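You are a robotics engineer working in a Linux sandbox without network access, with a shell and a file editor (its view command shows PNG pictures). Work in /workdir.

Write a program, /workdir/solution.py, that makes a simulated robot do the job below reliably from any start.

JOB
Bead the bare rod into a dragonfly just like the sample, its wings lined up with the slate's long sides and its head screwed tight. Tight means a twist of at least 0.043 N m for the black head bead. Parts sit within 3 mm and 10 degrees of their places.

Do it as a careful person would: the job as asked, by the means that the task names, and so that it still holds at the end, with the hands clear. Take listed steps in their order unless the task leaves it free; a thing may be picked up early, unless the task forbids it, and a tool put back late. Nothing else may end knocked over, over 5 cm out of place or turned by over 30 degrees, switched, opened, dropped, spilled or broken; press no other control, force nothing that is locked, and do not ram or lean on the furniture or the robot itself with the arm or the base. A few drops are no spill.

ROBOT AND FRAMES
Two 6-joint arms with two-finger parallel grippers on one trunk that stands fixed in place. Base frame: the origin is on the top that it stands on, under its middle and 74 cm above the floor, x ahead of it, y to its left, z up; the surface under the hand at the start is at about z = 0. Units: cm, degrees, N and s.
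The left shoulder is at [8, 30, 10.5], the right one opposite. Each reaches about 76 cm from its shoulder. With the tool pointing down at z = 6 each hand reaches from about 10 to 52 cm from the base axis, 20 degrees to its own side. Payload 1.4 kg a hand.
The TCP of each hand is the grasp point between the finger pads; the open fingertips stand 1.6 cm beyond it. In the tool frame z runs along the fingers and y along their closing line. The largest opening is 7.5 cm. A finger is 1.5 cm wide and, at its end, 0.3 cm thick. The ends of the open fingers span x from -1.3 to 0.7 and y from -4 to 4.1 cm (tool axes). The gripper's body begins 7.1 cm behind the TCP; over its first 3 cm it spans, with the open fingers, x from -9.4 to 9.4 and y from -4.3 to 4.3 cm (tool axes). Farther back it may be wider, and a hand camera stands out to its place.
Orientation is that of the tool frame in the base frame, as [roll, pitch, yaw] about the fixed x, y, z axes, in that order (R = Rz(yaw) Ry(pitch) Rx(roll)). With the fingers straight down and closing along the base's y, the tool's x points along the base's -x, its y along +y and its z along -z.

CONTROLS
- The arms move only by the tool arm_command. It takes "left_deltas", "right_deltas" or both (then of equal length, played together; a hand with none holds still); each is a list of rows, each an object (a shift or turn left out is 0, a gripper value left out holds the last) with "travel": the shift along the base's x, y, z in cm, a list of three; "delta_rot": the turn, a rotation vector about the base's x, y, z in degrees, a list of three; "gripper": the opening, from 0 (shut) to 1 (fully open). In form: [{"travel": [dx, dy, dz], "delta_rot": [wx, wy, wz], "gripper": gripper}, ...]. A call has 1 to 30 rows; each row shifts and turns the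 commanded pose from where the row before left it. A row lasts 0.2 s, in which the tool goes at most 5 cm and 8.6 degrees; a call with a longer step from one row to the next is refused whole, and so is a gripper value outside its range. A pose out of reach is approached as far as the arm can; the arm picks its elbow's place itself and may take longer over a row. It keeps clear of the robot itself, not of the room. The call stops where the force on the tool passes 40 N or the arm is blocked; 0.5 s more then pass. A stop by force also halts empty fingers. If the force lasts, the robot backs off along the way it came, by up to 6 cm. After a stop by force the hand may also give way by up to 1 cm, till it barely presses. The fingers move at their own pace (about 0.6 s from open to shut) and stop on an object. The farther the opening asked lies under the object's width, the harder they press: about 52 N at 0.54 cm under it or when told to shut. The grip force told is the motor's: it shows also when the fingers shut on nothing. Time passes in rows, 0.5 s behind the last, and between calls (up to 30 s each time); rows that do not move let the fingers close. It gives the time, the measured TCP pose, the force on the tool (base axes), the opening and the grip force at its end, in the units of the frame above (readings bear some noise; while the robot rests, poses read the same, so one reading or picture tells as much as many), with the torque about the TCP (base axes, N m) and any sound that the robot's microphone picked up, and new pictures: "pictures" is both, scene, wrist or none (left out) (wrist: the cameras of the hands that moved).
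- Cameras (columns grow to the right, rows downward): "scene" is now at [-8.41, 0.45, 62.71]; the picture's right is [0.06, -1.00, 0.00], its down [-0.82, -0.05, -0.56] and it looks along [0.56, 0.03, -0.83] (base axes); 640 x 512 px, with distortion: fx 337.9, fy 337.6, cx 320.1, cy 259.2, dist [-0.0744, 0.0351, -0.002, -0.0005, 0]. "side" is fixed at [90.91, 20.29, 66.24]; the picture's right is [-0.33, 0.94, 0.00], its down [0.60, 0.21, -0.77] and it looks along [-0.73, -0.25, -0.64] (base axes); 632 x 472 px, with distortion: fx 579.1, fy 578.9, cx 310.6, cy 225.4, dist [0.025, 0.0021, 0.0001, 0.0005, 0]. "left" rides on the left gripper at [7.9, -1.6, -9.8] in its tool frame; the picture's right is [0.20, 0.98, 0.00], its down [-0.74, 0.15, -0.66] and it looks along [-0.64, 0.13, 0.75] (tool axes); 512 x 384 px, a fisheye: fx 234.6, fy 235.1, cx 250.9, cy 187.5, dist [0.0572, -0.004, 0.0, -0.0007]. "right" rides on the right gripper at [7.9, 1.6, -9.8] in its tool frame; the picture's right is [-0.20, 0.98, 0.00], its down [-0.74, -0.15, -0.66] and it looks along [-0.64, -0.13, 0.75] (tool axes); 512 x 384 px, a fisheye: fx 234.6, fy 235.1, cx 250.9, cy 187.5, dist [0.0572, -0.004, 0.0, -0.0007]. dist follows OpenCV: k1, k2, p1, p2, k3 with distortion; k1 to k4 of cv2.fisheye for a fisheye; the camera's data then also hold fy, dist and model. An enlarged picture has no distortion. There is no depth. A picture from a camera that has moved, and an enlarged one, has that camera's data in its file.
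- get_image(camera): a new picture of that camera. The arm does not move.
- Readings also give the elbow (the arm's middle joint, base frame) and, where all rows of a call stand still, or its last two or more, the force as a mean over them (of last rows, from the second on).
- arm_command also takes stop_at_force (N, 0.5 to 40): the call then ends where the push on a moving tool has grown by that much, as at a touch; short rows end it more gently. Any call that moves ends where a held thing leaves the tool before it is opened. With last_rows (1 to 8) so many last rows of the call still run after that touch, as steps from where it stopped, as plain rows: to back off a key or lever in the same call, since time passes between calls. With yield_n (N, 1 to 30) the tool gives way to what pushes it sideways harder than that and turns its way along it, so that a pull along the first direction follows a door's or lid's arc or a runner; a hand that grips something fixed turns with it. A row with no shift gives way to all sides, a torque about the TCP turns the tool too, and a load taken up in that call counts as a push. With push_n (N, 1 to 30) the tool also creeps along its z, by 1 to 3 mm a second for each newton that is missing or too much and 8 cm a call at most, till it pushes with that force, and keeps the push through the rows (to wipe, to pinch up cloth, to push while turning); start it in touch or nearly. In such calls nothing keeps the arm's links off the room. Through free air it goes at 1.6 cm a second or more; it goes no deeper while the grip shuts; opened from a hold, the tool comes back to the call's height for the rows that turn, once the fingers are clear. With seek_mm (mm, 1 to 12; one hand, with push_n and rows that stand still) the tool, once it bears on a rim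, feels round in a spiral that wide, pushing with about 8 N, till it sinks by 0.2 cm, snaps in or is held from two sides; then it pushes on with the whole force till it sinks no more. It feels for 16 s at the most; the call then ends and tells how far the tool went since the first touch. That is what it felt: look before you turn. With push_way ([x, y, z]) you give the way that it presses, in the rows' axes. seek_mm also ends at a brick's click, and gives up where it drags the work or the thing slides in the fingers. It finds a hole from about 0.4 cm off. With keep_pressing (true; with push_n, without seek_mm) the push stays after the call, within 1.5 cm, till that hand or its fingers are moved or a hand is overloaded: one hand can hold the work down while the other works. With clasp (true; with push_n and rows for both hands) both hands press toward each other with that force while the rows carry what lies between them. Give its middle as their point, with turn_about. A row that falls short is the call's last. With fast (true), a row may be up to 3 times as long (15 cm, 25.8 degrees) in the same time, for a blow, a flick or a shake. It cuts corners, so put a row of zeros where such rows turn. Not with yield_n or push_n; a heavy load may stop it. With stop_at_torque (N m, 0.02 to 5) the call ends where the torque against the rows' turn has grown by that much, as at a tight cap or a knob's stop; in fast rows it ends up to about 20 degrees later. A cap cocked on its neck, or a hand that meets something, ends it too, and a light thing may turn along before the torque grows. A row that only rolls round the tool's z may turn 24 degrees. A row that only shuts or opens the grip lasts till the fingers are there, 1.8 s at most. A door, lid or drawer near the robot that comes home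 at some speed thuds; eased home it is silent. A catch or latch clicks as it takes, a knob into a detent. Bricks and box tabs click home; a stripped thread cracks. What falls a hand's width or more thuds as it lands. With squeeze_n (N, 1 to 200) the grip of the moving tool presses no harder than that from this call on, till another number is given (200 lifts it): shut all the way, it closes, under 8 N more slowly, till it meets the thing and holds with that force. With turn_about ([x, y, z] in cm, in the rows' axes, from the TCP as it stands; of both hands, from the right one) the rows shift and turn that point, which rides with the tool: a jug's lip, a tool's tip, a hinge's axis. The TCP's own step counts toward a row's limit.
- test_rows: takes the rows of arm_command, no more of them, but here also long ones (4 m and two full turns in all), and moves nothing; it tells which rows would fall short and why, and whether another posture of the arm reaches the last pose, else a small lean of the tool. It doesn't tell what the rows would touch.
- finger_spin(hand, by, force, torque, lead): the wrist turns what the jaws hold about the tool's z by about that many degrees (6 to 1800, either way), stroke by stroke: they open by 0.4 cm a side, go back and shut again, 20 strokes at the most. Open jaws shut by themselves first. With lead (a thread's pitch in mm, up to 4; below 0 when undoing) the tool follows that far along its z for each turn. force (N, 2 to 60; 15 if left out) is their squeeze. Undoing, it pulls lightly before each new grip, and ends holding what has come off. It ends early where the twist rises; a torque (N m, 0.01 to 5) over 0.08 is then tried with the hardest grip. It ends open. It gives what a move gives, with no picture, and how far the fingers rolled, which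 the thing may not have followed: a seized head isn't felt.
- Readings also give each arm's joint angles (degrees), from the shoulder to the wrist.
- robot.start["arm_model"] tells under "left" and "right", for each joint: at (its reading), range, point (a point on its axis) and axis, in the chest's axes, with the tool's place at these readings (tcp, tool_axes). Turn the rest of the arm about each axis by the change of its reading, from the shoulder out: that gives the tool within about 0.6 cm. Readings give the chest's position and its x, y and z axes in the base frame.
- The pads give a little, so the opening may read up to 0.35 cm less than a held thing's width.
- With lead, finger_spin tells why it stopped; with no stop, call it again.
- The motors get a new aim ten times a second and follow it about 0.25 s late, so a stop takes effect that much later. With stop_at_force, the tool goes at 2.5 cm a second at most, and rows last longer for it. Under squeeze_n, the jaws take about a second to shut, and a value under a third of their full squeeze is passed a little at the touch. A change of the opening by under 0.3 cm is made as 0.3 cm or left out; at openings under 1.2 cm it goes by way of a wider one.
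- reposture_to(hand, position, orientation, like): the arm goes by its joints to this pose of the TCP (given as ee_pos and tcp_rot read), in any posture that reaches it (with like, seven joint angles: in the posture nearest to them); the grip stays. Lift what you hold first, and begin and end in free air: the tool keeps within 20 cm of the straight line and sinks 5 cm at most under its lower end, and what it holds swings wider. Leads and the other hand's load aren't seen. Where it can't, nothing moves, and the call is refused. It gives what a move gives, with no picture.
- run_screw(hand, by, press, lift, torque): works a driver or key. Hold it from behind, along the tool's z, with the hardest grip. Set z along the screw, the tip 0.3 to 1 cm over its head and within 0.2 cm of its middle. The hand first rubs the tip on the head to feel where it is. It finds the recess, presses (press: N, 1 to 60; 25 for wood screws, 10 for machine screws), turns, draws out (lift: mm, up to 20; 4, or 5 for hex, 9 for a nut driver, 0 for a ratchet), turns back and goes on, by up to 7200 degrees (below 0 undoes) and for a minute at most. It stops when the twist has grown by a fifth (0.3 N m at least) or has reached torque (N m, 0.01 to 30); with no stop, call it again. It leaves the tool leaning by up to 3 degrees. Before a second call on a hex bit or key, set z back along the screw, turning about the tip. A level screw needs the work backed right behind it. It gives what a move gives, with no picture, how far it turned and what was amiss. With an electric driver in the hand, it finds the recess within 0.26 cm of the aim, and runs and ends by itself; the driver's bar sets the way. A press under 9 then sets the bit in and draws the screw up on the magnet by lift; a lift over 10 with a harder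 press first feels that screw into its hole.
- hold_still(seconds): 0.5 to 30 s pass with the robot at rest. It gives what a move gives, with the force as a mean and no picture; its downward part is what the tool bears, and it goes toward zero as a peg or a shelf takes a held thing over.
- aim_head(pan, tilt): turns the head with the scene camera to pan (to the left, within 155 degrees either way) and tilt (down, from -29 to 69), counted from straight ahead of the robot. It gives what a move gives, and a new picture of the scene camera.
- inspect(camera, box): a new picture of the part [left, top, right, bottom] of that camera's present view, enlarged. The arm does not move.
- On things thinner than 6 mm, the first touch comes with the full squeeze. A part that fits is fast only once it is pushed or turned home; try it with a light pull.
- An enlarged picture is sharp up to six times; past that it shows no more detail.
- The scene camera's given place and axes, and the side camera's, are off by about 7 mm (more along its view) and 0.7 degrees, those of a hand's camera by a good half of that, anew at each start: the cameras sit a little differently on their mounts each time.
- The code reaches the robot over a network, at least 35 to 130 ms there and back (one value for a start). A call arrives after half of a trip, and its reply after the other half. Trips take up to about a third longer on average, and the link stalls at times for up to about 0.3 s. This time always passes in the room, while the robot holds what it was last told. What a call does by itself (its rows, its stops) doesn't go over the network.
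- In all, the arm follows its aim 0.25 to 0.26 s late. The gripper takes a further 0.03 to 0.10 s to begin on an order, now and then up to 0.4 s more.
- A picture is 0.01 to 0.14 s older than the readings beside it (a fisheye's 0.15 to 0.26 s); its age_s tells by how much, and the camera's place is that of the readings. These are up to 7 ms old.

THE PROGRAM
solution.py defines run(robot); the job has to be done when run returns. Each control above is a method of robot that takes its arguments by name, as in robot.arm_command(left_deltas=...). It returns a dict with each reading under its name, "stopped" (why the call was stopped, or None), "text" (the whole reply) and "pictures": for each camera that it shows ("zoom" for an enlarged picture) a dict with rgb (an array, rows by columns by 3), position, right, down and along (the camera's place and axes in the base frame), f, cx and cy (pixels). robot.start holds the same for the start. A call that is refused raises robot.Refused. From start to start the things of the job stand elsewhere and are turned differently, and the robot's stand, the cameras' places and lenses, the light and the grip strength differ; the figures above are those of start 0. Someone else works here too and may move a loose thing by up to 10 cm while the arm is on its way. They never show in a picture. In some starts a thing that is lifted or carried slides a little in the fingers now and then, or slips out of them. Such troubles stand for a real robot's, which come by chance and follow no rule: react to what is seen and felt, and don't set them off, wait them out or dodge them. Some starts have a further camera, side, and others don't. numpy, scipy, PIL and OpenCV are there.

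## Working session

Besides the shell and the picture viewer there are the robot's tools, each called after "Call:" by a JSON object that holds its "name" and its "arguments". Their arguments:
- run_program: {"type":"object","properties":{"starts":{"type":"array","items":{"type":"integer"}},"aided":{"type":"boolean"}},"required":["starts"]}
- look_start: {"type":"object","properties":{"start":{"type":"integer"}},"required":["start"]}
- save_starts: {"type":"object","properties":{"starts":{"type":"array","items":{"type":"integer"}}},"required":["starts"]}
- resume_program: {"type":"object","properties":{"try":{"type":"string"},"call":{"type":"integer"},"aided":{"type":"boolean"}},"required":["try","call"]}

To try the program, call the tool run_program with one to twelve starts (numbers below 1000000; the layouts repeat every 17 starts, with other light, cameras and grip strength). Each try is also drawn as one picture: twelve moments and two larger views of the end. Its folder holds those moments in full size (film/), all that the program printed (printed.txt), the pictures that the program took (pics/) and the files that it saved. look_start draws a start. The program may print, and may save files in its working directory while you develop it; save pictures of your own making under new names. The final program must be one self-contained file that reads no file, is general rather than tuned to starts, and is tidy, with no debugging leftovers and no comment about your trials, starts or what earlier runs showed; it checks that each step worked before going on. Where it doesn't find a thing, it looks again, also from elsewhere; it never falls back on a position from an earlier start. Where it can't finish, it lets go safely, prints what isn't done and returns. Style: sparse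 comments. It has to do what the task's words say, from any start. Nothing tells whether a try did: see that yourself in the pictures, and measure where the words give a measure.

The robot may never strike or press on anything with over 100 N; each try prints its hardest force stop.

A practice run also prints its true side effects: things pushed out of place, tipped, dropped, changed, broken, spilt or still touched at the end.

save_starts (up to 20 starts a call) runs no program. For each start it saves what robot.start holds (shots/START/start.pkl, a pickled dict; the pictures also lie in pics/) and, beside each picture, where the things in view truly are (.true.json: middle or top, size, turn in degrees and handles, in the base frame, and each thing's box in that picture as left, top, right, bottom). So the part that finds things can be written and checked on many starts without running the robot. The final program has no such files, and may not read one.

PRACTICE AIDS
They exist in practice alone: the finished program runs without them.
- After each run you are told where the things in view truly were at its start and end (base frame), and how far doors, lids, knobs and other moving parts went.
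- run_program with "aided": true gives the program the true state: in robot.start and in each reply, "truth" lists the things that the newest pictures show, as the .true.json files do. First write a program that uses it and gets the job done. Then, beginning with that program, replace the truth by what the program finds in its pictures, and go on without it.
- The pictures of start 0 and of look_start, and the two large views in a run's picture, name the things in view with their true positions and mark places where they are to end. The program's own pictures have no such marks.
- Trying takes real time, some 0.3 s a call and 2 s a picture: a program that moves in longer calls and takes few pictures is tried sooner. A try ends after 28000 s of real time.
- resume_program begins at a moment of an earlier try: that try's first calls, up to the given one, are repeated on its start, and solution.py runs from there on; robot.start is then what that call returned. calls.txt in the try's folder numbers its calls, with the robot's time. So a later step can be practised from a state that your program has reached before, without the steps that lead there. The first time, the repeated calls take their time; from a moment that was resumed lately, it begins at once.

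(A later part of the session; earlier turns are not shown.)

```bash
cd /workdir && cat src/c_arm.py src/f_bench.py src/e_room.py
```

```text
# ---------------------------------------------------------------- one arm

FULL_OPENING = 7.5
CORNER = np.array([0.7, 0, 1.6])  # the fingertips' lowest edge when the tool leans forward
FINGER_OUTLINE = np.array([[-0.7, 0, 0], [0, 0, 0], [0, 0.11, 0], [0, 0.16, 0.06], [0, 0.24, 0.07], [0, 0.31, 0.02],
                           [0, 0.36, -0.12]])
STICTION = np.array([0.42, 1.3, 0.72, 0.9, 0.72, 0.7])  # how far a joint's command has to lead it
ROCKING = np.outer(np.repeat(np.linspace(1.4, 0.8, 9) * (-1) ** np.arange(9), 2), STICTION * [1, -1, 1, 1, 1, 1])
ERROR_SPREADS = np.array([1, 1, 1.2, 2, 2, 2, 1.2, 0.9, 0.5])


class Setback(Exception):
    """A step didn't work; it takes a fresh look before going on."""


class Arm:
    def __init__(self, robot, name):
        self.robot, self.name, self.side = robot, name, 1 if name == 'left' else -1
        start = robot.start
        chest = Pose(np.array(start['chest position']), np.array(start['chest axes']).T)
        self.chain = self.nominal = Chain(start['arm_model'][name], chest)
        self.sightings, self.errors = [], np.zeros(9)
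        self.read(start)
        self.aim, self.aim_doubt = self.q.copy(), np.full(6, 0.3)  # where the last command would rest, friction apart
        self.lens = View(start['pictures'][name])
        self.mount = self.told.inverse() @ self.lens.pose
        self.load = None  # the part in the jaws, posed in the tool's frame
        self.rod_offset = np.zeros(3)  # from where the head camera saw the rod to where this hand sees it
        self.watching = False

    def read(self, reply):
        def value(key):
            return np.array(reply[f'{self.name}_{key}'])

        self.told = Pose(value('ee_pos'), Rotation.from_euler('xyz', value('tcp_rot'), degrees=True).as_matrix())
        self.q = value('joint angles')[Chain.USED]
        self.width = float(value('width'))

    @property
    def tool(self):
        return self.chain.pose(self.q) @ self.nominal.pose(self.q).inverse() @ self.told

    def solve(self, poses, seed=None):
        return self.chain.solve(poses, seed)

    def nearest(self, goal, point=CORNER, seed=None):
        """The posture for the goal; where a joint's end is in the way, the point gets there with the tool turned a little."""
        for _ in range(4):
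            (seed,), (ok,) = self.solve([goal], seed)
            if ok:
                break
            R = self.chain.pose(seed).R
            goal = Pose(goal.out(point) - R @ point, R)
        return seed

    def slack(self, q):
        return np.minimum(q - self.chain.low, self.chain.high - q).min(-1)

    def bearing_of(self, point):
        return bearing(point - self.chain.base)

    def distance_of(self, point):
        return norm((point - self.chain.base)[..., :2], axis=-1)

    def learn(self, seen, known, spots=(5 * Z, -5 * Z), depth_weight=1.0):
        """Fits the arm's errors to all that its camera has seen of things whose poses are known."""
        self.sightings += [(self.q, self.tool.into(seen.out(spot)), known.out(spot), [depth_weight]) for spot in spots]
        q, local, places, weights = map(np.array, zip(*self.sightings))
        sights = unit(local - self.mount.p)

        def misfit(errors):
            p, R, _, _ = self.nominal.adjusted(errors).forward(q)
            misses = np.einsum('nij,ni->nj', R, places - p) - local
            misses -= sights * np.sum(misses * sights, 1, keepdims=True) * (1 - weights)
            return np.r_[misses.ravel() / 0.25, errors / ERROR_SPREADS]

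        self.errors = least_squares(misfit, self.errors, loss='soft_l1', f_scale=1.5).x
        self.chain = self.nominal.adjusted(self.errors)

    def play(self, postures, opening=None, **options):
        """Commands the postures, one to a row."""
        postures = np.array(postures)
        for first in range(0, len(postures), 30):
            part = postures[first:first + 30]
            p, R, _, _ = self.nominal.forward(np.vstack([self.aim, part]))
            turns = turn_of(R[1:] @ R[:-1].transpose(0, 2, 1))
            rows = [{'travel': a.tolist(), 'delta_rot': b.tolist()} for a, b in zip(np.diff(p, axis=0), turns)]
            if opening is not None:
                rows[0]['gripper'] = float(np.clip(opening / FULL_OPENING, 0, 1))
            reply = self.robot.arm_command(**{f'{self.name}_deltas': rows}, **options)
            self.read(reply)
            stopped = reply['stopped'] or 'out of reach' * ('out of reach' in reply['text'])
            self.aim_doubt += 1 if stopped else 0.005 + (0.01 * norm(part[-1] - self.aim)) ** 2
            self.aim = self.q.copy() if stopped else part[-1]
            if stopped:
                raise Setback(f'the {self.name} arm was held up: {stopped}')

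    def follow(self, path, speed=3.5, opening=None):
        """Goes through the postures at speed (cm a row), leading each joint by its friction."""
        path = np.vstack([self.q, path])
        fine = np.vstack([np.linspace(a, b, 12, endpoint=False) for a, b in zip(path, path[1:])] + [path[-1:]])
        p, R, _, _ = self.chain.forward(fine)
        turns = norm(turn_of(R[1:] @ R[:-1].transpose(0, 2, 1)), axis=1)
        clock = np.r_[0, np.cumsum(np.maximum(norm(np.diff(p, axis=0), axis=1) / speed, turns / 5) + 1e-6)]
        count = int(np.ceil(clock[-1])) + 2
        pace = np.minimum(1, np.minimum(np.arange(count) + 1, count - np.arange(count)) / 3)
        ticks = np.cumsum(pace) / pace.sum() * clock[-1]
        rows = np.stack([np.interp(ticks, clock, column) for column in fine.T], 1)
        way = np.clip(np.diff(np.vstack([self.q, rows]), axis=0) / pace[:, None] * pace.sum() / 0.4, -1, 1)
        led = rows + way * STICTION
        self.play(self.short_steps([*led, led[-1], led[-1], rows[-1]]), opening)
        self.correct_aim(0.5, np.abs(way[-1]) == 1)

    def correct_aim(self, scatter, moved=True):
        """Commands are relative, so where the joints come to rest shows how the true aim differs."""
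        gain = moved * self.aim_doubt / (self.aim_doubt + scatter ** 2)
        self.aim = self.aim + gain * np.clip(self.q - self.aim, -3, 3)
        self.aim_doubt *= 1 - gain

    def short_steps(self, postures):
        p, R, _, _ = self.nominal.forward(np.vstack([self.aim, postures]))
        sizes = np.maximum(norm(np.diff(p, axis=0), axis=1) / 4.7,
                           norm(turn_of(R[1:] @ R[:-1].transpose(0, 2, 1)), axis=1) / 8.2)
        return np.vstack([np.linspace(a, b, int(size) + 2)[1:] for a, b, size in zip([self.aim, *postures], postures, sizes)])

    def glide(self, goal, speed=1.5):
        """Goes in a straight line, as far as the arm reaches."""
        start = self.tool
        twist = turn_of(goal.R @ start.R.T)
        shares = np.linspace(0, 1, int(norm(goal.p - start.p) / 2 + norm(twist) / 8) + 2)[1:]
        path, _ = self.solve([Pose(start.p + s * (goal.p - start.p), turn(s * twist) @ start.R) for s in shares], self.q)
        self.follow(path, speed)

    def settle(self, goal, across, height, tries, point=CORNER):
        """Rocks the joints about their goal, less and less, so that friction can't hold them off it."""
        q = self.nearest(goal, point, self.q)
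        for _ in range(tries):
            miss = goal.out(point) - self.tool.out(point)
            if norm(miss[:2]) < across and abs(miss[2]) < height and np.abs(q - self.q).max() < 2:
                break
            lag = np.outer(np.clip(0.85 - np.arange(len(ROCKING)) / 7, 0, 1), self.q - q)
            self.play(self.short_steps([*(q + lag + ROCKING), q]))
            self.correct_aim(0.2)

    def shoulder_sweep(self, point):
        """How a point of the tool shifts for one degree of the shoulder."""
        _, _, joints, axes = self.chain.forward(self.q)
        return np.radians(np.cross(axes[0, 1], self.tool.out(point) - joints[0, 1]))

    def rise(self, point=CORNER):
        """How a point of the tool shifts while the shoulder lifts it by 1 cm."""
        sweep = self.shoulder_sweep(point)
        return sweep / sweep[2]

    def raised(self, pose, height, point=CORNER):
        """The pose from which the shoulder alone lowers the point by that height into the given one."""
        _, _, joints, axes = self.chain.forward(self.q)
        return pose.turned(turn(axes[0, 1] * height / self.shoulder_sweep(point)[2]), joints[0, 1])

    def sink(self, depth, boost=0):
        """Lowers the hand by the shoulder alone, which keeps it from straying sideways."""
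        change = np.eye(6)[1] * -depth / self.shoulder_sweep(CORNER)[2]
        led = self.q + change + np.sign(change) * STICTION * (1 + boost)
        self.play(self.short_steps([led, led, led, self.q + change]))

    def sink_to(self, height):
        """Brings the fingertips to that height without rocking them."""
        boost = -0.15
        for attempt in range(6):
            depth = self.tool.out(CORNER)[2] - height
            if abs(depth) < 0.12 + 0.02 * attempt or boost > 0.4:
                break
            self.sink(depth, boost)
            boost += 0.15 * np.sign((self.tool.out(CORNER)[2] - height) * depth)

    def press_down(self, force):
        self.play([self.aim] * 12, push_n=force, push_way=[0, 0, -1], keep_pressing=True)
        self.aim_doubt += 4

    def grip(self, opening, squeeze=200):
        self.play([self.aim] * 2, opening, squeeze_n=squeeze)

    def back_off(self):
        """Takes a load straight up, and empty fingers back off what they were at."""
        if not self.load and 0.6 < self.width < 3:
            self.grip(self.width + 1.6)
        self.glide(self.tool.shifted(3 * Z if self.load else 1.5 * Z - 3 * self.tool.R[:, 2]))

    def look(self, point, zoom=6):
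        self.lens.pose = self.tool @ self.mount
        return enlarge(self.robot, self.name, self.lens, point, np.array([512, 512]) / zoom)

    def cover(self, middle, camera):
        """Tells which points, given from the middle of a thing in the jaws, the fingers hide from the camera."""
        tool, half = self.tool, self.width / 2
        eye = tool.into(camera)

        def hidden(offsets):
            points = middle + offsets @ tool.R
            covered = (offsets[:, 2] > 0.3) & (norm(offsets, axis=1) < 1.4) & (half < 1.25)  # between closed fingers the top is in deep shade
            for y in (-half - 0.4, -half, half, half + 0.4):
                share = (y - points[:, 1]) / (eye[1] - points[:, 1] + 1e-9)
                x, _, z = (points + share[:, None] * (eye - points) - CORNER).T
                covered |= (share > 0) & (x < 0.1) & (z < 0.1) & (x > 1.1 * z - 1.3)
            return covered

        return hidden

    def calibrate(self):
        """Finds the camera's place on the hand from the two fingertips."""
        tips, found = [CORNER + side * self.width / 2 * Y for side in (-1, 1)], []
        for tip in tips:
            view = self.look(self.tool.out(tip))
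            view.pose = self.mount
            found.append((view, find_fingertip(view, tip)))
        if any(pixel is None for _, pixel in found):
            return False

        def moved(x):
            return Pose(self.mount.p + x[:3], turn(x[3:]) @ self.mount.R)

        def misfit(x):
            for view, _ in found:
                view.pose = moved(x)
            return np.concatenate([view.pixels(tip) - pixel for tip, (view, pixel) in zip(tips, found)] + [x / 0.4])

        x = least_squares(misfit, np.zeros(6)).x
        if norm(x[:3]) > 2.3 or norm(x[3:]) > 2.5:
            return False
        self.mount = moved(x)
        return True


def enlarge(robot, camera, lens, point, size):
    size = np.minimum(size, lens.size)
    middle = np.clip(lens.pixels(point), size / 2, lens.size - size / 2)
    box = np.r_[middle - size / 2, middle + size / 2].round().astype(int).tolist()
    return View(robot.inspect(camera=camera, box=box)['pictures']['zoom'], lens.pose)


def find_fingertip(view, tip):
    """The pixel where the pad's edge meets the end of the dark finger."""
    side = np.sign(tip[1])
    corners = view.pixels(tip + FINGER_OUTLINE * [1, side, 1])
    value, origin = view.hsv[..., 2] * 70, view.pixels(tip)
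    gx, gy = cv2.Sobel(value, -1, 1, 0) / 8, cv2.Sobel(value, -1, 0, 1) / 8
    grid = np.dstack(np.meshgrid(*[np.arange(-180, 181)] * 2))
    votes = []
    for a, b in zip(corners, corners[1:]):
        normal = side * unit(b - a)[::-1] * [1, -1]
        rise = strength(np.maximum(gx * normal[0] + gy * normal[1], 0)).astype(np.float32)
        votes += [sample(rise, grid + pixel) for pixel in np.linspace(a, b, int(norm(b - a) ** 0.6) + 2)[1:-1]]
    votes = np.mean(votes, 0)
    return origin + grid.reshape(-1, 2)[votes.argmax()] if votes.max() > 0.3 else None
# ---------------------------------------------------------------- both arms at the table


def full_name(shape):
    return 'black head bead' if shape is HEAD else f'{shape.name} {"wings" if shape.blades else "bead"}'


class Bench:
    """Knows where things are, and moves the arms among them."""

    def __init__(self, robot):
        self.robot, self.rng = robot, np.random.default_rng(0)
        self.arms = [Arm(robot, 'left'), Arm(robot, 'right')]
        self.lens = self.board = self.stand = self.sample = None
        self.order, self.done, self.parts, self.pegs = [], 0, [], []
        self.readings = []  # of the sample
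        self.tried = None  # the place in the order of the last part that was brought to the rod
        self.turned, self.tight = 0, False  # of the head
        self.whim = 0  # how much chance goes into choices, so that what failed is tried in another way

    def other(self, arm):
        return self.arms[arm is self.arms[0]]

    def tip(self, arm):
        return self.stand.p + Z * ROD_LENGTH + arm.rod_offset

    def stack(self, arm=None):
        """All the parts in their places on the rod, as that hand or the head camera sees it."""
        return stacked(self.stand.shifted(arm.rod_offset if arm else 0), self.order)

    def floors(self):
        return [TABLE, Part(BOARD, self.board)]

    def stands(self):
        """Both slates with their rods, and what is on them."""
        things = stacked(self.sample, self.order or self.readings[0][0])
        things += self.stack()[:self.done]
        for slate in (self.stand, self.sample):
            things += [Part(SLATE, slate), Part(rod_shape(ROD_LENGTH), slate.shifted(Z * ROD_LENGTH))]
        return things

    def things(self, but=None):
        return FIXTURES + self.stands() + self.pegs + [part for part in self.parts if part is not but]

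    def travel(self, arm, goal, opening=None, make_way=True):
        other, things = self.other(arm), self.floors() + self.things()

        def room_at(q):
            return clearance(arm, q, max(arm.width, opening or 0), things, arm.load, (other, other.q))

        blocked = make_way and clearance(arm, goal, arm.width, [], arm.load, (other, other.q))[0] < 2.5
        for margin in () if blocked else (3, 2) if make_way else (3, 2, 1):
            path = find_path(arm, goal, room_at, margin, self.rng)
            if path is not None:
                arm.watching, arm.rod_offset = False, np.zeros(3)
                arm.follow(path, 2.5 if arm.load else 3.5, opening=opening)
                return
        if not make_way:
            raise Setback(f'the {arm.name} arm has no free way')
        self.park(other)
        self.travel(arm, goal, opening, make_way=False)

    def park(self, arm):
        goal = arm.chain.solve([Pose(arm.chain.base + [16, 3 * arm.side, 18], attitude(10 * arm.side, 50))])[0][0]
        if self.stand is None:
            arm.follow([goal])
        elif np.abs(goal - arm.q).max() > 4:
            self.travel(arm, goal, make_way=False)

    def park_both(self):
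        for arm in sorted(self.arms, key=lambda a: -a.tool.p[2]):
            self.park(arm)

    def survey(self):
        """Finds everything anew with the head camera."""
        self.park_both()
        for pan, tilt in ((0, 56), (14, 52), (-14, 60)):
            lens = View(self.robot.aim_head(pan=pan, tilt=tilt)['pictures']['scene'])
            view = mosaic(self.robot, lens, 31)
            board = find_board(view)
            slates = find_slates(view, board) if board else []
            if len(slates) == 2:
                break
        else:
            raise Setback('the board with its two slates was not found')
        lens.pose = view.pose
        self.lens, self.board, (self.stand, self.sample) = lens, board, slates
        if not self.order:
            self.readings.append(read_stack(view, self.sample))
        self.parts = find_parts(view, board, self.stands(), SHAPES.values())
        self.pegs = find_pegs(view, board, self.parts)

    def look_at_stand(self):
        """An enlarged picture of the stand, whose pose is found anew in it."""
        self.park_both()
        middle = self.stand.p + Z * ROD_LENGTH / 2
        view = enlarge(self.robot, 'scene', self.lens, middle, np.array([25, 21]) * self.lens.scale_at(middle))
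        pose, score = fit_slate(view, search(view, SLATE, self.stand, 2, count=1)[0])
        if score < 0.25:
            raise Setback('the stand is not where it was')
        self.stand = pose
        return view

    def move_to_see(self, point, skip=0):
        """Brings a hand's camera to a free place that faces the point, and gives that arm."""
        options = []
        for arm in self.arms:
            ways = [(arm.bearing_of(point) + swing, tilt, distance)
                    for swing in (0, -25, 25) for tilt in (15, 25, 5) for distance in (22, 28)]
            poses = [Pose(point, attitude(way, tilt)) @ Pose(distance * unit([0.2, 0, -1]), np.eye(3)) for way, tilt, distance in ways]
            q, ok = arm.solve([pose.shifted(-pose.R @ arm.mount.p) for pose in poses])
            ok &= clearance(arm, q, FULL_OPENING, self.floors() + self.things()) > 2.5
            options += [(k + abs(arm.distance_of(point) - 45), arm, q[k]) for k in np.flatnonzero(ok)]
        if len(options) <= skip:
            return None
        _, arm, goal = sorted(options, key=lambda option: option[0])[skip]
        self.travel(arm, goal, FULL_OPENING)
        return arm

    def search_by_hand(self, shape):
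        """Looks where the head camera doesn't see: behind the stands first, then all over the table."""
        spots = [slate.p * [1, 1, 0] + k * unit((slate.p - self.lens.pose.p) * [1, 1, 0])
                 for k in (13, 7) for slate in (self.sample, self.stand)]
        spots += [np.array([x, y, 0.]) for x in (30, 48, 66, 14) for y in (-36, -18, 0, 18, 36)]
        for spot in spots:
            arm = self.move_to_see(spot)
            if arm:
                found = find_parts(arm.look(spot, 2), self.board, self.stands(), rivals(shape))
                found = [part for part in found if part.shape is shape and part.score > 0.55
                         and distance_to(self.things(), part.pose.p) > 0.3]
                if found:
                    self.parts.append(Part(shape, found[0].pose, surveyed=False))
                    return
        raise Setback(f'no {full_name(shape)} was found')
# ---------------------------------------------------------------- keeping clear of things

FINGER_BALLS = np.array([(x, 0, z, r) for z, r in ((1.45, 0.16), (0.95, 0.24), (0.3, 0.35), (-0.7, 0.52), (-2.1, 0.78), (-4, 1.1))
                         for x in np.linspace(0.7 - r, 1.18 * z - 2.4 + 1.5 * r, 3)])
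HAND_BALLS = np.array([(x, y, -7.5, 2.2) for x in (-1.3, -4.4, -7.5) for y in (-2.2, 0, 2.2)]
                      + [(-4.4, 0, z, 3.2) for z in (-11.5, -14.5, -17.5, -20.5)]
                      + [(-8, 0, -16.6, 2.6), (1, 0, -12.5, 1), (3.5, 0, -12, 1), (6, 0, -11.5, 1)])
LINK_RADIUS, SHOULDER_RADIUS = 3.8, 4.5
ARM_GAP = 1.8  # the room that the robot itself wants between its arms
TABLE = Part(Shape('table', block([300, 300, 20]), None), Pose(-10 * Z, np.eye(3)))
FIXTURES = [*(Part(Shape('trunk', lathe([(r, 0), (r, top)]), None), Pose(0 * Z, np.eye(3))) for r, top in ((5.5, 9), (3.6, 75))),
            *(Part(Shape('wall', block([20, 300, 200]), None), Pose((room + 10) * heading(way), turn(Z * way)))
              for way, room in ((90, 45.3), (-90, 45.3), (180, 25)))]


def finger_balls(opening):
    return np.vstack([FINGER_BALLS + np.outer(side * (opening / 2 + FINGER_BALLS[:, 3]), [0, 1, 0, 0]) for side in (1, -1)])


def body(arm, q, opening, load=None):
    """Middles and radii of balls that cover the arm in each posture; those of the fingers come first."""
    balls = [finger_balls(opening), HAND_BALLS, [(8.9, -1.8 * arm.side, -11, 1.7)]]
    if load:
        spots = [0 * Z] + [blade.points.mean(0) * k for blade in load.shape.blades for k in (0.5, 1, 1.55)]
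        balls.append(np.c_[load.pose.out(spots), np.full(len(spots), 1.1)])
    balls = np.vstack(balls)
    p, R, joints, axes = arm.chain.forward(q)
    shoulder, elbow, wrist = joints.transpose(1, 0, 2)[1:4]
    crook = elbow + 0.15 * (wrist - elbow) + 0.2 * np.cross(wrist - elbow, axes[:, 2])
    links = np.concatenate([np.linspace(shoulder, elbow, 7, axis=1)[:, 1:-1], np.linspace(crook, wrist, 6, axis=1),
                            np.linspace(elbow - 5.2 * axes[:, 2], elbow + 5.2 * axes[:, 2], 3, axis=1)], 1)
    middles = np.concatenate([p[:, None] + balls[:, :3] @ R.transpose(0, 2, 1), links], 1)
    return middles, np.r_[balls[:, 3], np.full(links.shape[1], LINK_RADIUS)]


def distance_to(parts, points, cap=9.0):
    """From each point to the nearest of the parts."""
    flat = np.reshape(points, (-1, 3))
    nearest = np.full(len(flat), cap)
    for part in parts:
        for solid in (part.shape, *part.shape.blades):
            low, high = solid.points.min(0), solid.points.max(0)
            rounding = solid.radius if solid is part.shape and len(solid.points) > 8 else 0
            corners = part.pose.out(block(high - low) + (high + low) / 2)
            near = np.flatnonzero(flat[:, 2] < corners[:, 2].max() + cap)
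            near = near[np.abs(flat[near, 1] - corners[:, 1].mean()) < np.ptp(corners[:, 1]) / 2 + cap]
            x, y, z = (np.abs(part.pose.into(flat[near]) - (high + low) / 2) - (high - low) / 2).T
            aside = outside(x + rounding, y + rounding) - rounding
            nearest[near] = np.minimum(nearest[near], outside(aside, z))
    return nearest.reshape(np.shape(points)[:-1])


def outside(a, b):
    return np.hypot(np.maximum(a, 0), np.maximum(b, 0)) + np.minimum(np.maximum(a, b), 0)


def off_edge(board, points):
    return np.abs(outside(*past_edges(board, points).T))


def clearance(arm, q, opening, parts, load=None, other=None):
    """The room around the arm in each posture; other is a second arm with its posture."""
    middles, radii = body(arm, q, opening, load)
    to_shoulder = norm(middles - arm.chain.forward(q)[2][:, 1:2], axis=2) - SHOULDER_RADIUS
    room = (np.minimum(distance_to(parts, middles), np.where(radii < LINK_RADIUS, to_shoulder, 99)) - radii).min(1)
    if other:
        theirs, their_radii = body(*other, other[0].width)
        gaps = cdist(middles.reshape(-1, 3), theirs[0]) - their_radii - ARM_GAP
        room = np.minimum(room, (gaps.min(1).reshape(len(room), -1) - radii).min(1))
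    return room


def find_path(arm, goal, room_at, margin, rng):
    """Postures that lead to the goal with the margin kept, except close to both ends."""
    ends = np.array([arm.q, goal])
    end_room, vias = np.minimum(room_at(ends), margin) - 0.15, []
    for q in ends:
        pose = arm.chain.pose(q)
        back = unit((arm.chain.base - pose.p) * [1, 1, 0])
        vias += [pose.shifted(Z * up + back * out) for up in (0.5, 5, 10, 16, 23) for out in (0, 5, 12)]
    for share, reach, z, tilt in rng.uniform([-0.3, 22, 10, 30], [1.3, 58, 34, 70], (60, 4)):
        way = np.interp(share, [-0.3, 1.3], np.sort([bearing(arm.chain.pose(q).p - arm.chain.base) for q in ends]) + [-20, 20])
        vias.append(Pose(arm.chain.base * [1, 1, 0] + reach * heading(way) + Z * z, attitude(way, tilt)))
    vias = arm.chain.solve(vias)[0]
    nodes = np.vstack([ends, vias[room_at(vias) > min(margin, end_room.min() + 0.5)]])
    places = arm.chain.forward(nodes)[0]
    lengths = cdist(places, places) + 0.2 * cdist(nodes, nodes) + 3
    checked = set()
    for _ in range(250):
        _, came_from = dijkstra(lengths, indices=1, return_predecessors=True)
        if came_from[0] < 0:
            break
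        path = [0]
        while path[-1] != 1:
            path.append(came_from[path[-1]])
        for a, b in sorted(set(zip(path, path[1:])) - checked):
            q = np.linspace(nodes[a], nodes[b], int(lengths[a, b] / 1.5))
            needed = np.minimum(margin, (end_room + 0.12 * cdist(arm.chain.forward(q)[0], places[:2])).min(1))
            if np.any(room_at(q) < needed):
                lengths[a, b] = lengths[b, a] = 0
                break
            checked.add((a, b))
        else:
            return nodes[path[1:]]
    return None
```

```bash
cd /workdir && cat src/g_grasp.py src/g_slide.py; ls runs | tail -12
```

```text
# ---------------------------------------------------------------- picking parts up and setting them down

GRIP_POINT = np.array([0.25, 0, 1.28])
TILTS = (-32, -22, -10, 0, 12, 22, 28, 35, 40, 44, 47, 50)
SQUEEZE = 12


@dataclass
class Grasp:
    cost: float
    arm: Arm
    part: Part
    pose: Pose
    opening: float
    hover: np.ndarray


def aimed(place, azimuth, tilt, point=GRIP_POINT):
    """The tool's pose that has its point at that place."""
    R = attitude(azimuth, tilt)
    return Pose(place - R @ point, R)


def hover_over(arm, pose):
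    outward = np.interp(arm.distance_of(pose.p), [22, 40], [1.5, -1.5])
    return pose.shifted(3.5 * Z + outward * heading(arm.bearing_of(pose.p)))


def lowest_point(part):
    return min(part.pose.out(solid.points)[:, 2].min() for solid in (part.shape, *part.shape.blades))


def lowest_finger(pose, opening):
    balls = finger_balls(opening)
    return np.min(pose.out(balls[:, :3])[:, 2] - balls[:, 3])


def way_up(shape, R):
    """A part's axes in the tool's frame; a plain bead may as well count as upside down."""
    if shape is HEAD or shape.blades or R[:, 2] @ attitude(0, 10)[2] > 0:
        return R
    return R * [1, -1, -1]


def handling_cost(arm, shape, R, slate, grace=0):
    """How awkward a part is that has these axes in the tool's frame. Under 6 it can be threaded as it is."""
    x, y, z = up = way_up(shape, R)[:, 2]
    tilt, askew = np.degrees(np.arctan2(-x, -z)), np.degrees(np.arcsin(min(1, abs(y))))
    least = np.interp(arm.distance_of(slate.p), [40, 49, 58], [27, 37, 49])  # what the wrist needs over the rod
    if askew < 10 + grace and least - grace < tilt < 58 + grace:
        swing = abs(wrap(bearing(slate.R[:, 0]) - arm.bearing_of(slate.p), 180)) if shape.blades else 0
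        return ((tilt - max(38, least + 5)) / 13) ** 2 + min(2.5, (swing / 35) ** 2)
    return 7 + min(angle(up, attitude(0, t)[2]) for t in (-30, -10, 10, 30, 48)) / 8


def plan_grasps(bench, arm, part, attitudes):
    shape, axis, plans = part.shape, part.pose.R[:, 2], []
    bottom = part.pose.out(shape.points)[:, 2].min()
    for R in attitudes:
        askew, slope = abs(angle(R[:, 1], axis) - 90), abs(angle(R[:, 1], Z) - 90)
        askew = min(askew, 90 - askew if shape.height > shape.radius else 90)
        if askew > slope + 21 or (shape.blades and abs(R[:, 1] @ part.pose.R[:, 0]) > 0.2):
            continue
        cost = slope / 4 + askew / 5 + (wrap(bearing(-R[:, 0] + R[:, 2]) - arm.bearing_of(part.pose.p)) / 50) ** 2
        cost += handling_cost(arm, shape, R.T @ part.pose.R, bench.stand) + 6 * max(0, R[2, 0] + 0.4)
        cost += (arm.bearing_of(part.pose.p) / 60) ** 2 + 12 * bool(shape.blades) * abs(R[:, 1] @ part.pose.R[:, 0])
        for spare, extra in ((1.7, 0), (0.8, 1.5)) if slope < 5 else ((1.0, 0),):
            pose, opening = Pose(part.pose.p - R @ GRIP_POINT, R), 2 * shape.radius + spare
            rise = bottom + (0.28 if slope < 5 else 0.05) - lowest_finger(pose, opening)
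            plans.append((cost + extra, pose.shifted(Z * max(0, rise)), opening))
    if not plans:
        return []
    costs, poses, openings = map(np.array, zip(*plans))
    q, ok = arm.solve([*poses, *(hover_over(arm, pose) for pose in poses)])
    q, floors, things, grasps = q.reshape(2, -1, 6), bench.floors(), bench.things(part), []
    for opening in set(openings[ok.reshape(2, -1).all(0)]):
        chosen = np.flatnonzero(ok.reshape(2, -1).all(0) & (openings == opening))
        middles, radii = body(arm, q[:, chosen].reshape(-1, 6), opening)
        to_floor, to_things = ((distance_to(some, middles) - radii).reshape(2, len(chosen), -1).min(0) for some in (floors, things))
        lever = norm(middles[0] - poses[chosen[0]].out(CORNER), axis=1)
        spare = np.minimum(to_things / np.interp(lever, [1, 20], [0.25, 1.3]),
                           np.where((lever < 4) & (to_floor > -0.05), 9, to_floor / 0.7)).min(1)
        total = costs[chosen] + 4 * np.maximum(0, 2 - spare) ** 2 + 0.1 * np.maximum(0, 8 - arm.slack(q[0, chosen])) ** 2
        grasps += [Grasp(cost, arm, part, poses[k], opening, q[1, k]) for cost, k, s in zip(total, chosen, spare) if s > -0.3]
    return grasps


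def choose_grasp(bench, part):
    """The easiest grasp; one with the jaws aslant only where no level one reaches."""
    line = bearing(part.pose.R[:, 0 if part.shape.blades else 2])
    grasps = []
    for arm in bench.arms:
        ways = [way for way in line + np.arange(0, 360, 10) if abs(wrap(way - arm.bearing_of(part.pose.p))) < 110]
        grasps += plan_grasps(bench, arm, part, [attitude(way, tilt) for way in ways for tilt in TILTS])
    for arm in bench.arms:
        if 60 < arm.distance_of(part.pose.p) < 78 and all(grasp.cost > 9 for grasp in grasps):
            rolled = [attitude(arm.bearing_of(part.pose.p) + swing, tilt, side * roll) for swing in range(-30, 31, 10)
                      for tilt in range(47, 63, 3) for roll in (10, 20, 30) for side in (1, -1)]
            grasps += plan_grasps(bench, arm, part, rolled)
    return min(grasps, key=lambda grasp: grasp.cost + bench.whim * bench.rng.normal(), default=None)


def examine(arm, part):
    """The part's pose as the hovering hand sees it."""
    shape = part.shape
    view = arm.look(part.pose.p, 3)
    pose, score = locate(view, shape, part.pose, 3, 1.2, 5)
    if score > 0.15:
        close = arm.look(pose.p)
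        if shape.blades:
            pose, score = locate(close, shape, Pose(pose.p, part.pose.R), 0.5, 1, 5)
            pose, _ = wing_direction(view, shape, pose, np.arange(-40, 41.))
        else:
            fits = {rival: identify(close, rival, Pose(pose.p, part.pose.R), 0.5, 0.7, 5) for rival in rivals(shape)}
            pose, score = fits[shape]
            score *= score > max(fit[1] for fit in fits.values()) - 0.1
    if score < 0.3:
        raise Setback(f'the {full_name(shape)} is not where it was')
    return pose


def close_in(arm, shape, thing, wanted):
    """Brings the jaws round a thing, to the tool pose wanted about its middle. Gives its pose as last seen."""
    def look():
        view = arm.look(thing.p)
        hidden = arm.cover(arm.tool.into(thing.p), view.pose.p)
        if shape.colour == 'pale':
            seen, score = locate_pale_hub(view, shape, first, hidden)
        else:
            seen, score = locate(view, shape, thing, 0.8, 0.3, 3, hidden)
        place = seen.p if score > 0.25 else thing.p
        return Pose(place, thing.R), arm.tool.out(CORNER) - wanted.out(CORNER) - place

    first = thing
    height = np.interp(arm.distance_of(thing.p), [55, 65], [0.9, 1.5])  # a stretched arm is less steady
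    for attempt in range(8):
        goal = arm.raised(wanted.shifted(thing.p), height)
        if norm(goal.p - arm.tool.p) > 1.3:
            arm.glide(goal.shifted(0.3 * Z))
        arm.settle(goal, 0.22 * height, height - 0.55, 2)
        thing, miss = look()
        if norm(miss - miss[2] * arm.rise()) < 0.27 + 0.03 * attempt:
            arm.sink_to(wanted.shifted(thing.p).out(CORNER)[2])
            thing, miss = look()
            if norm((miss @ arm.tool.R) * [1, 0.5, 1]) < 0.36 + 0.04 * attempt:
                return thing
            arm.sink(-height)
    raise Setback(f'the fingers could not be brought round the {full_name(shape)}')


def pick(bench, grasp):
    """Takes the part. False where a close look shows it lying otherwise than thought."""
    arm, part, shape = grasp.arm, grasp.part, grasp.part.shape
    bench.travel(arm, grasp.hover, grasp.opening)
    thing = examine(arm, part)
    if not (shape is HEAD or shape.blades) and thing.R[:, 2] @ part.pose.R[:, 2] < 0:
        thing = Pose(thing.p, thing.R * [1, -1, -1])
    if max(angle(thing.R.T, part.pose.R.T)[[0, 2] if shape.blades else [2]]) > 20:
        part.pose = at_rest(Pose(part.pose.p, thing.R))
        if not shape.blades:
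            part.pose = part.pose.shifted(Z * (floor_under(bench.board, part.pose.p) - lowest_point(part)))
        return False
    if part.surveyed and not shape.blades and shape is not HEAD and max(angle(part.pose.R[:, 2], Z), angle(thing.R[:, 2], Z)) < 9:
        local = arm.tool.inverse() @ thing
        arm.learn(thing, part.pose)
        thing = arm.tool @ local
    thing, wanted = at_rest(thing), grasp.pose.shifted(-part.pose.p)
    if shape.blades:
        wanted = wanted.turned(turn(Z * wrap(bearing(thing.R[:, 0]) - bearing(part.pose.R[:, 0]))), 0 * Z)
    thing = close_in(arm, shape, thing, wanted)
    held = arm.tool.inverse() @ thing
    arm.grip(0, SQUEEZE)
    bench.parts.remove(part)
    arm.load = Part(shape, Pose(held.p * [1, 0, 1], way_up(shape, held.R)))
    above = hover_over(arm, arm.tool)
    arm.glide(arm.raised(arm.tool, 1.5) if arm.distance_of(thing.p) > 58 else arm.tool.shifted(1.5 * Z), 0.7)
    arm.glide(above)
    look_at_load(arm)
    return True


def look_at_load(arm):
    """Checks that the part is still held, and whether it has slid or turned."""
    shape = arm.load.shape
    if arm.width < 0.6:
        arm.load = None
        raise Setback(f'the fingers have lost the {full_name(shape)}')
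    guess = arm.tool @ arm.load.pose
    view = arm.look(guess.p, 4.5 if shape.blades else 6)
    hidden = arm.cover(arm.load.pose.p, view.pose.p)
    if shape.blades:
        starts = [guess @ Pose(0 * Z, turn(Z * yaw)) for yaw in np.arange(-24, 25, 1.5)]
        fits = [refine(view, shape.whole, start, start, 0.05, 2, hidden, 0.12) for start in starts]
        seen, score = max(fits, key=lambda fit: fit[1] - abs(arm.tool.into(fit[0].p)[1]) / 2)
        seen = guess @ Pose(0 * Z, turn(Z * bearing(guess.R.T @ seen.R[:, 0])))
    else:
        seen, score = locate(view, shape, guess, 0.8, 0.2, 6, hidden)
        seen.R = seen.R if angle(seen.R[:, 2], guess.R[:, 2]) > 12 else guess.R
    if score > 0.25:
        held = arm.tool.inverse() @ seen
        arm.load.pose = Pose(np.clip(held.p, [-9, -0.1, -9], [9, 0.1, 9]), held.R)


def free_spots(bench, arm, shape):
    spots = np.dstack(np.meshgrid(np.arange(14, 60, 2.), np.arange(-30, 31, 2.), 0)).reshape(-1, 3)
    spots[:, 2] = floor_under(bench.board, spots)
    room = np.minimum(distance_to(bench.things(), spots + Z), off_edge(bench.board, spots))
    wanted = 7 if shape.blades else 4.5
    cost = 3 * np.maximum(0, wanted - room) + np.abs(arm.distance_of(spots) - 33) / 5 + np.abs(spots[:, 1]) / 15
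    return spots[np.argsort(cost + bench.rng.random(len(cost)))[:8]]


def set_down(bench, arm):
    """Puts the load on a free spot near by, as upright as the hand can turn it."""
    load, plans = arm.load, []
    for rank, spot in enumerate(free_spots(bench, arm, load.shape)):
        for swing in range(-90, 91, 30):
            for tilt in TILTS:
                R = attitude(arm.bearing_of(spot) + swing, tilt)
                pose = Pose(spot - R @ load.pose.p, R)
                low = min(lowest_point(Part(load.shape, pose @ load.pose)), lowest_finger(pose, arm.width))
                cost = angle(R @ load.pose.R[:, 2], Z) / 4 + (swing / 50) ** 2 + rank / 5
                plans.append((cost, pose.shifted(Z * (spot[2] - low))))
    costs, poses = zip(*plans)
    q, ok = arm.solve([*poses, *(pose.shifted(3 * Z) for pose in poses)])
    ok &= (clearance(arm, q, 4, bench.things(), load) > 1.5) & (clearance(arm, q, 4, bench.floors()) > -0.01)
    costs = np.where(ok.reshape(2, -1).all(0), costs, np.inf)
    best = costs.argmin()
    if not np.isfinite(costs[best]):
        raise Setback(f'there is no free spot for the {full_name(load.shape)}')
    bench.travel(arm, q[len(poses) + best])
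    look_at_load(arm)
    arm.glide(poses[best].shifted(0.7 * Z), 0.8)
    touch_down(arm, 2.5)
    arm.sink(-0.1)
    pose = poses[best] @ load.pose
    if angle(pose.R[:, 2], Z) < 35:
        pose = pose.turned(turn_between(pose.R[:, 2], Z), pose.p)
    bench.parts.append(Part(load.shape, at_rest(pose), surveyed=False))
    let_go(arm)


def touch_down(arm, depth):
    """Lowers the hand by the shoulder, in small steps, until something bears it."""
    top, boost = arm.tool.p[2], 0
    while top - arm.tool.p[2] < depth and boost < 0.5:
        before = arm.tool.p[2]
        arm.sink(0.4, boost)
        boost += 0.3 * (before - arm.tool.p[2] < 0.15)
    return boost > 0.5


def let_go(arm):
    arm.load = None
    arm.grip(arm.width + 1.6, SQUEEZE)
    arm.glide(arm.tool.shifted(3.5 * Z))
# ---------------------------------------------------------------- sliding far parts into reach


@dataclass
class Slide:
    cost: float
    arm: Arm
    part: Part
    pose: Pose
    shift: np.ndarray


def is_far(bench, part):
    if min(arm.distance_of(part.pose.p) for arm in bench.arms) < 66.5:
        return False
    grasp = choose_grasp(bench, part)
    return not grasp or grasp.cost > 7 or abs(grasp.pose.R[2, 1]) > 0.1


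def remoteness(bench, places):
    """How far each place is from the nearest arm that has no stand in its way."""
    distances = []
    for arm in bench.arms:
        line = np.linspace(arm.chain.base, places + 6 * Z, 30)
        distances.append(arm.distance_of(places) + np.maximum(0, 7 - distance_to(bench.stands(), line).min(0)))
    return np.min(distances, 0)


def touches(arm, part):
    """How the rolled hand's lower finger can push the part with its edge or drag it under its back.

    Gives the tool's pose, the way, the run-up and a cost."""
    floor = lowest_point(part)
    for swing, side, tilt, roll in product(range(-44, 45, 4), (1, -1), (52, 58, 64, 67, 70), (65, 75, 90)):
        R = attitude(arm.bearing_of(part.pose.p) + swing, tilt, side * roll)
        way, edge = heading(bearing(R[:, 0])), CORNER + [0, -side * FULL_OPENING / 2, -1.3]
        pose = Pose(part.pose.p - (part.shape.radius + 1.2) * way - R @ edge, R)
        yield pose.shifted(Z * (floor - lowest_finger(pose, FULL_OPENING))), way, 1.2, abs(R[2, 0]) + (tilt - 52) / 12
        pose = Pose(part.pose.p + Z * (part.pose.p[2] - floor) - R @ [-0.3, -side * (FULL_OPENING / 2 + 0.5), 0.7], R)
        for way in map(heading, range(80, 281, 6)):
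            hook = way @ R @ unit([0, -3 * side, 1])
            if hook > 0:
                yield pose.shifted(-0.4 * way), way, 0, 4 - 8 * hook + (tilt - 52) / 4


def plan_slides(bench, arm, part):
    poses, ways, run_ups, extras = map(np.array, zip(*touches(arm, part)))
    things, slides, worst, alive = bench.things(part), [], np.zeros(len(poses)), np.arange(len(poses))
    least = min(distance_to(things, part.pose.p), off_edge(bench.board, part.pose.p), part.shape.radius + 1.2) - 0.2
    for length in np.arange(0, 14, 1.5):
        q, ok = arm.solve([poses[k].shifted(length * ways[k]) for k in alive])
        places = part.pose.p + np.maximum(0, length - run_ups[alive, None]) * ways[alive]
        middles, radii = body(arm, q, FULL_OPENING)
        room, slack = clearance(arm, q, FULL_OPENING, things), np.maximum(arm.slack(q), 1)
        ok &= np.all(distance_to(bench.floors(), middles) - radii > np.where(radii > 1.2, 0.9, -0.15), 1) & (room > 1.5)
        ok &= (np.minimum(distance_to(things, places), off_edge(bench.board, places)) > least) & (slack > 4)
        worst[alive] = np.maximum(worst[alive], 2 * np.maximum(0, 3 - room) + 20 / slack)
        gains = remoteness(bench, part.pose.p) - np.maximum(62, remoteness(bench, places))
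        costs, useful = length / 20 + (worst + extras)[alive] - gains, ok & (gains > 2)
        slides += [Slide(cost, arm, part, poses[k], length * ways[k]) for cost, k in zip(costs[useful], alive[useful])]
        alive = alive[ok]
        if not len(alive):
            break
    return slides


def choose_slide(bench, part):
    return min((slide for arm in bench.arms for slide in plan_slides(bench, arm, part)), key=lambda s: s.cost, default=None)


def slide_closer(bench, slide):
    arm = slide.arm
    bench.travel(arm, arm.nearest(slide.pose.shifted(4 * Z)), FULL_OPENING)
    pose = slide.pose.shifted(examine(arm, slide.part).p - slide.part.pose.p)
    arm.settle(arm.raised(pose, 2.5), 0.3, 0.8, 3)
    for boost in (0, 0.3, 0.7, 1.1, 1.5):
        height = (arm.tool.out(CORNER) - pose.out(CORNER))[2]
        if height > -0.1:
            arm.sink(height + 0.2, boost)
    path, _ = arm.solve([arm.tool.shifted(share * slide.shift - Z) for share in np.linspace(0, 1, 10)], arm.q)
    arm.follow(path, 0.5)
    arm.sink(-2.5)
    arm.glide(arm.raised(arm.tool, 2.5))


def gather(bench):
    """Slides the parts closer that are too far off for the jaws."""
    for _ in range(5):
        far = [part for part in bench.parts if part.shape in bench.order[bench.done:] and is_far(bench, part)]
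        slide = next(filter(None, (choose_slide(bench, part) for part in far)), None)
        if not slide:
            return
        slide_closer(bench, slide)
        bench.survey()
032_start19
032_start2
032_start36
033_start51
033_start53
033_start54
033_start55
033_start59
033_start63
033_start64
033_start66
033_start67
```

```bash
cd /workdir && cat an9.py; for s in 64 54 53 67 51 59 55; do echo == $s; python an9.py 33_$s | tail -12; done
```

```text
import sys,re,glob
for d in sys.argv[1:]:
    L=open(f'runs/0{d.replace("_","_start")}/log.txt').read().split('\n');out=[];last=None
    for l in L:
        if 'hold_slate' in l:print(d,l[:150])
        if ' stroke ' in l:
            m=re.search(r'stroke (\d+) (\d+) -> (\w)\w+ .* T(\d+)',l);g=lambda n:(lambda x:float(x[1]) if x else 0)(re.search(n+r' \[[^\]]*\] y(-?[\d.]+)',l))
            h=g('black')-g('slate');out.append(f'{m[1]}{m[3]}@{m[4]}:{(last-h+90)%360-90 if last is not None else 0:.0f}/s{g("slate"):.0f}');last=h
    print('   ',len(out),*out[-9:])
== 64
33_64 980#536 hold_slate  R [37.9   0.5   4.11]z[ 0.71  0.43 -0.56]x150 -> None [ 1.24 -0.93 -0.03] [-0.2  0.6  5.3]
    30 3T@2020:91/s0 3T@2112:88/s0 3T@2203:72/s-3 3F@2294:0/s-3 3F@2384:0/s-5 12T@2422:1/s-23 3F@2514:0/s-23 12F@2554:-1/s-24 12F@2579:0/s-24
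== 54
33_54 1097#628 hold_slate  R [37.17  2.7   4.24]z[ 0.62  0.41 -0.67]x158 -> None [ 1.51 -0.86 -0.02] [0.5 0.6 5.6]
    31 3T@2087:89/s1 3T@2177:86/s1 3T@2267:12/s1 3F@2357:0/s1 3T@2448:-1/s-5 3F@2538:0/s-5 3F@2628:0/s-5 12F@2668:1/s-5 12F@2692:0/s-5
== 53
33_53 1461#735 hold_slate  R [37.7   3.24  4.11]z[ 0.36  0.75 -0.56]x-176 -> None [ 1.77 -0.84  0.04] [0.5 0.  4.9]
    29 3T@1932:87/s0 3T@2024:92/s0 3T@2117:88/s0 3F@2209:65/s0 3T@2299:8/s0 3F@2390:1/s0 3F@2481:0/s0 12F@2524:0/s0 12F@2549:0/s0
== 67
33_67 1009#567 hold_slate  R [40.17  2.65  4.11]z[ 0.39  0.73 -0.56]x-179 -> None [ 1.6  -1.12 -0.06] [ 1.5 -0.3  5.1]
    29 3T@1898:91/s-3 3T@1989:88/s-3 3T@2080:91/s-3 3T@2170:78/s-3 3T@2260:12/s-3 3F@2350:1/s-3 3F@2440:0/s-3 12F@2479:0/s-3 12F@2504:0/s-3
== 51
33_51 765#449 hold_slate  R [37.04  2.21  4.11]z[ 0.36  0.75 -0.56]x-177 -> None [ 1.69 -1.19 -0.09] [ 0.  -0.1  4.8]
    28 3T@1831:89/s0 3T@1923:91/s0 3T@2013:89/s0 3T@2105:90/s0 3T@2196:89/s0 3F@2286:16/s0 3F@2376:0/s-1 12F@2416:0/s-1 12F@2441:0/s-1
== 59
33_59 1059#552 hold_slate  R [36.36  1.72  4.11]z[ 0.36  0.75 -0.56]x-176 -> None [ 1.58 -1.18 -0.08] [ 0.3 -1.1  6. ]
    28 3T@1815:89/s0 3T@1906:85/s0 3T@1998:89/s0 3T@2089:90/s0 3T@2180:80/s0 3F@2271:15/s0 3F@2362:0/s-2 12F@2402:0/s-2 12F@2426:0/s-2
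== 55
33_55 957#562 hold_slate  R [41.85  1.01  4.11]z[ 0.73  0.39 -0.56]x148 -> None [ 1.53 -0.85 -0.15] [ 0.3 -0.5  5.2]
    29 3T@1900:88/s2 3T@1991:91/s2 3T@2080:88/s2 3T@2171:80/s2 3T@2261:4/s2 3F@2350:0/s2 3F@2439:0/s2 12F@2479:0/s2 12F@2502:0/s2
```

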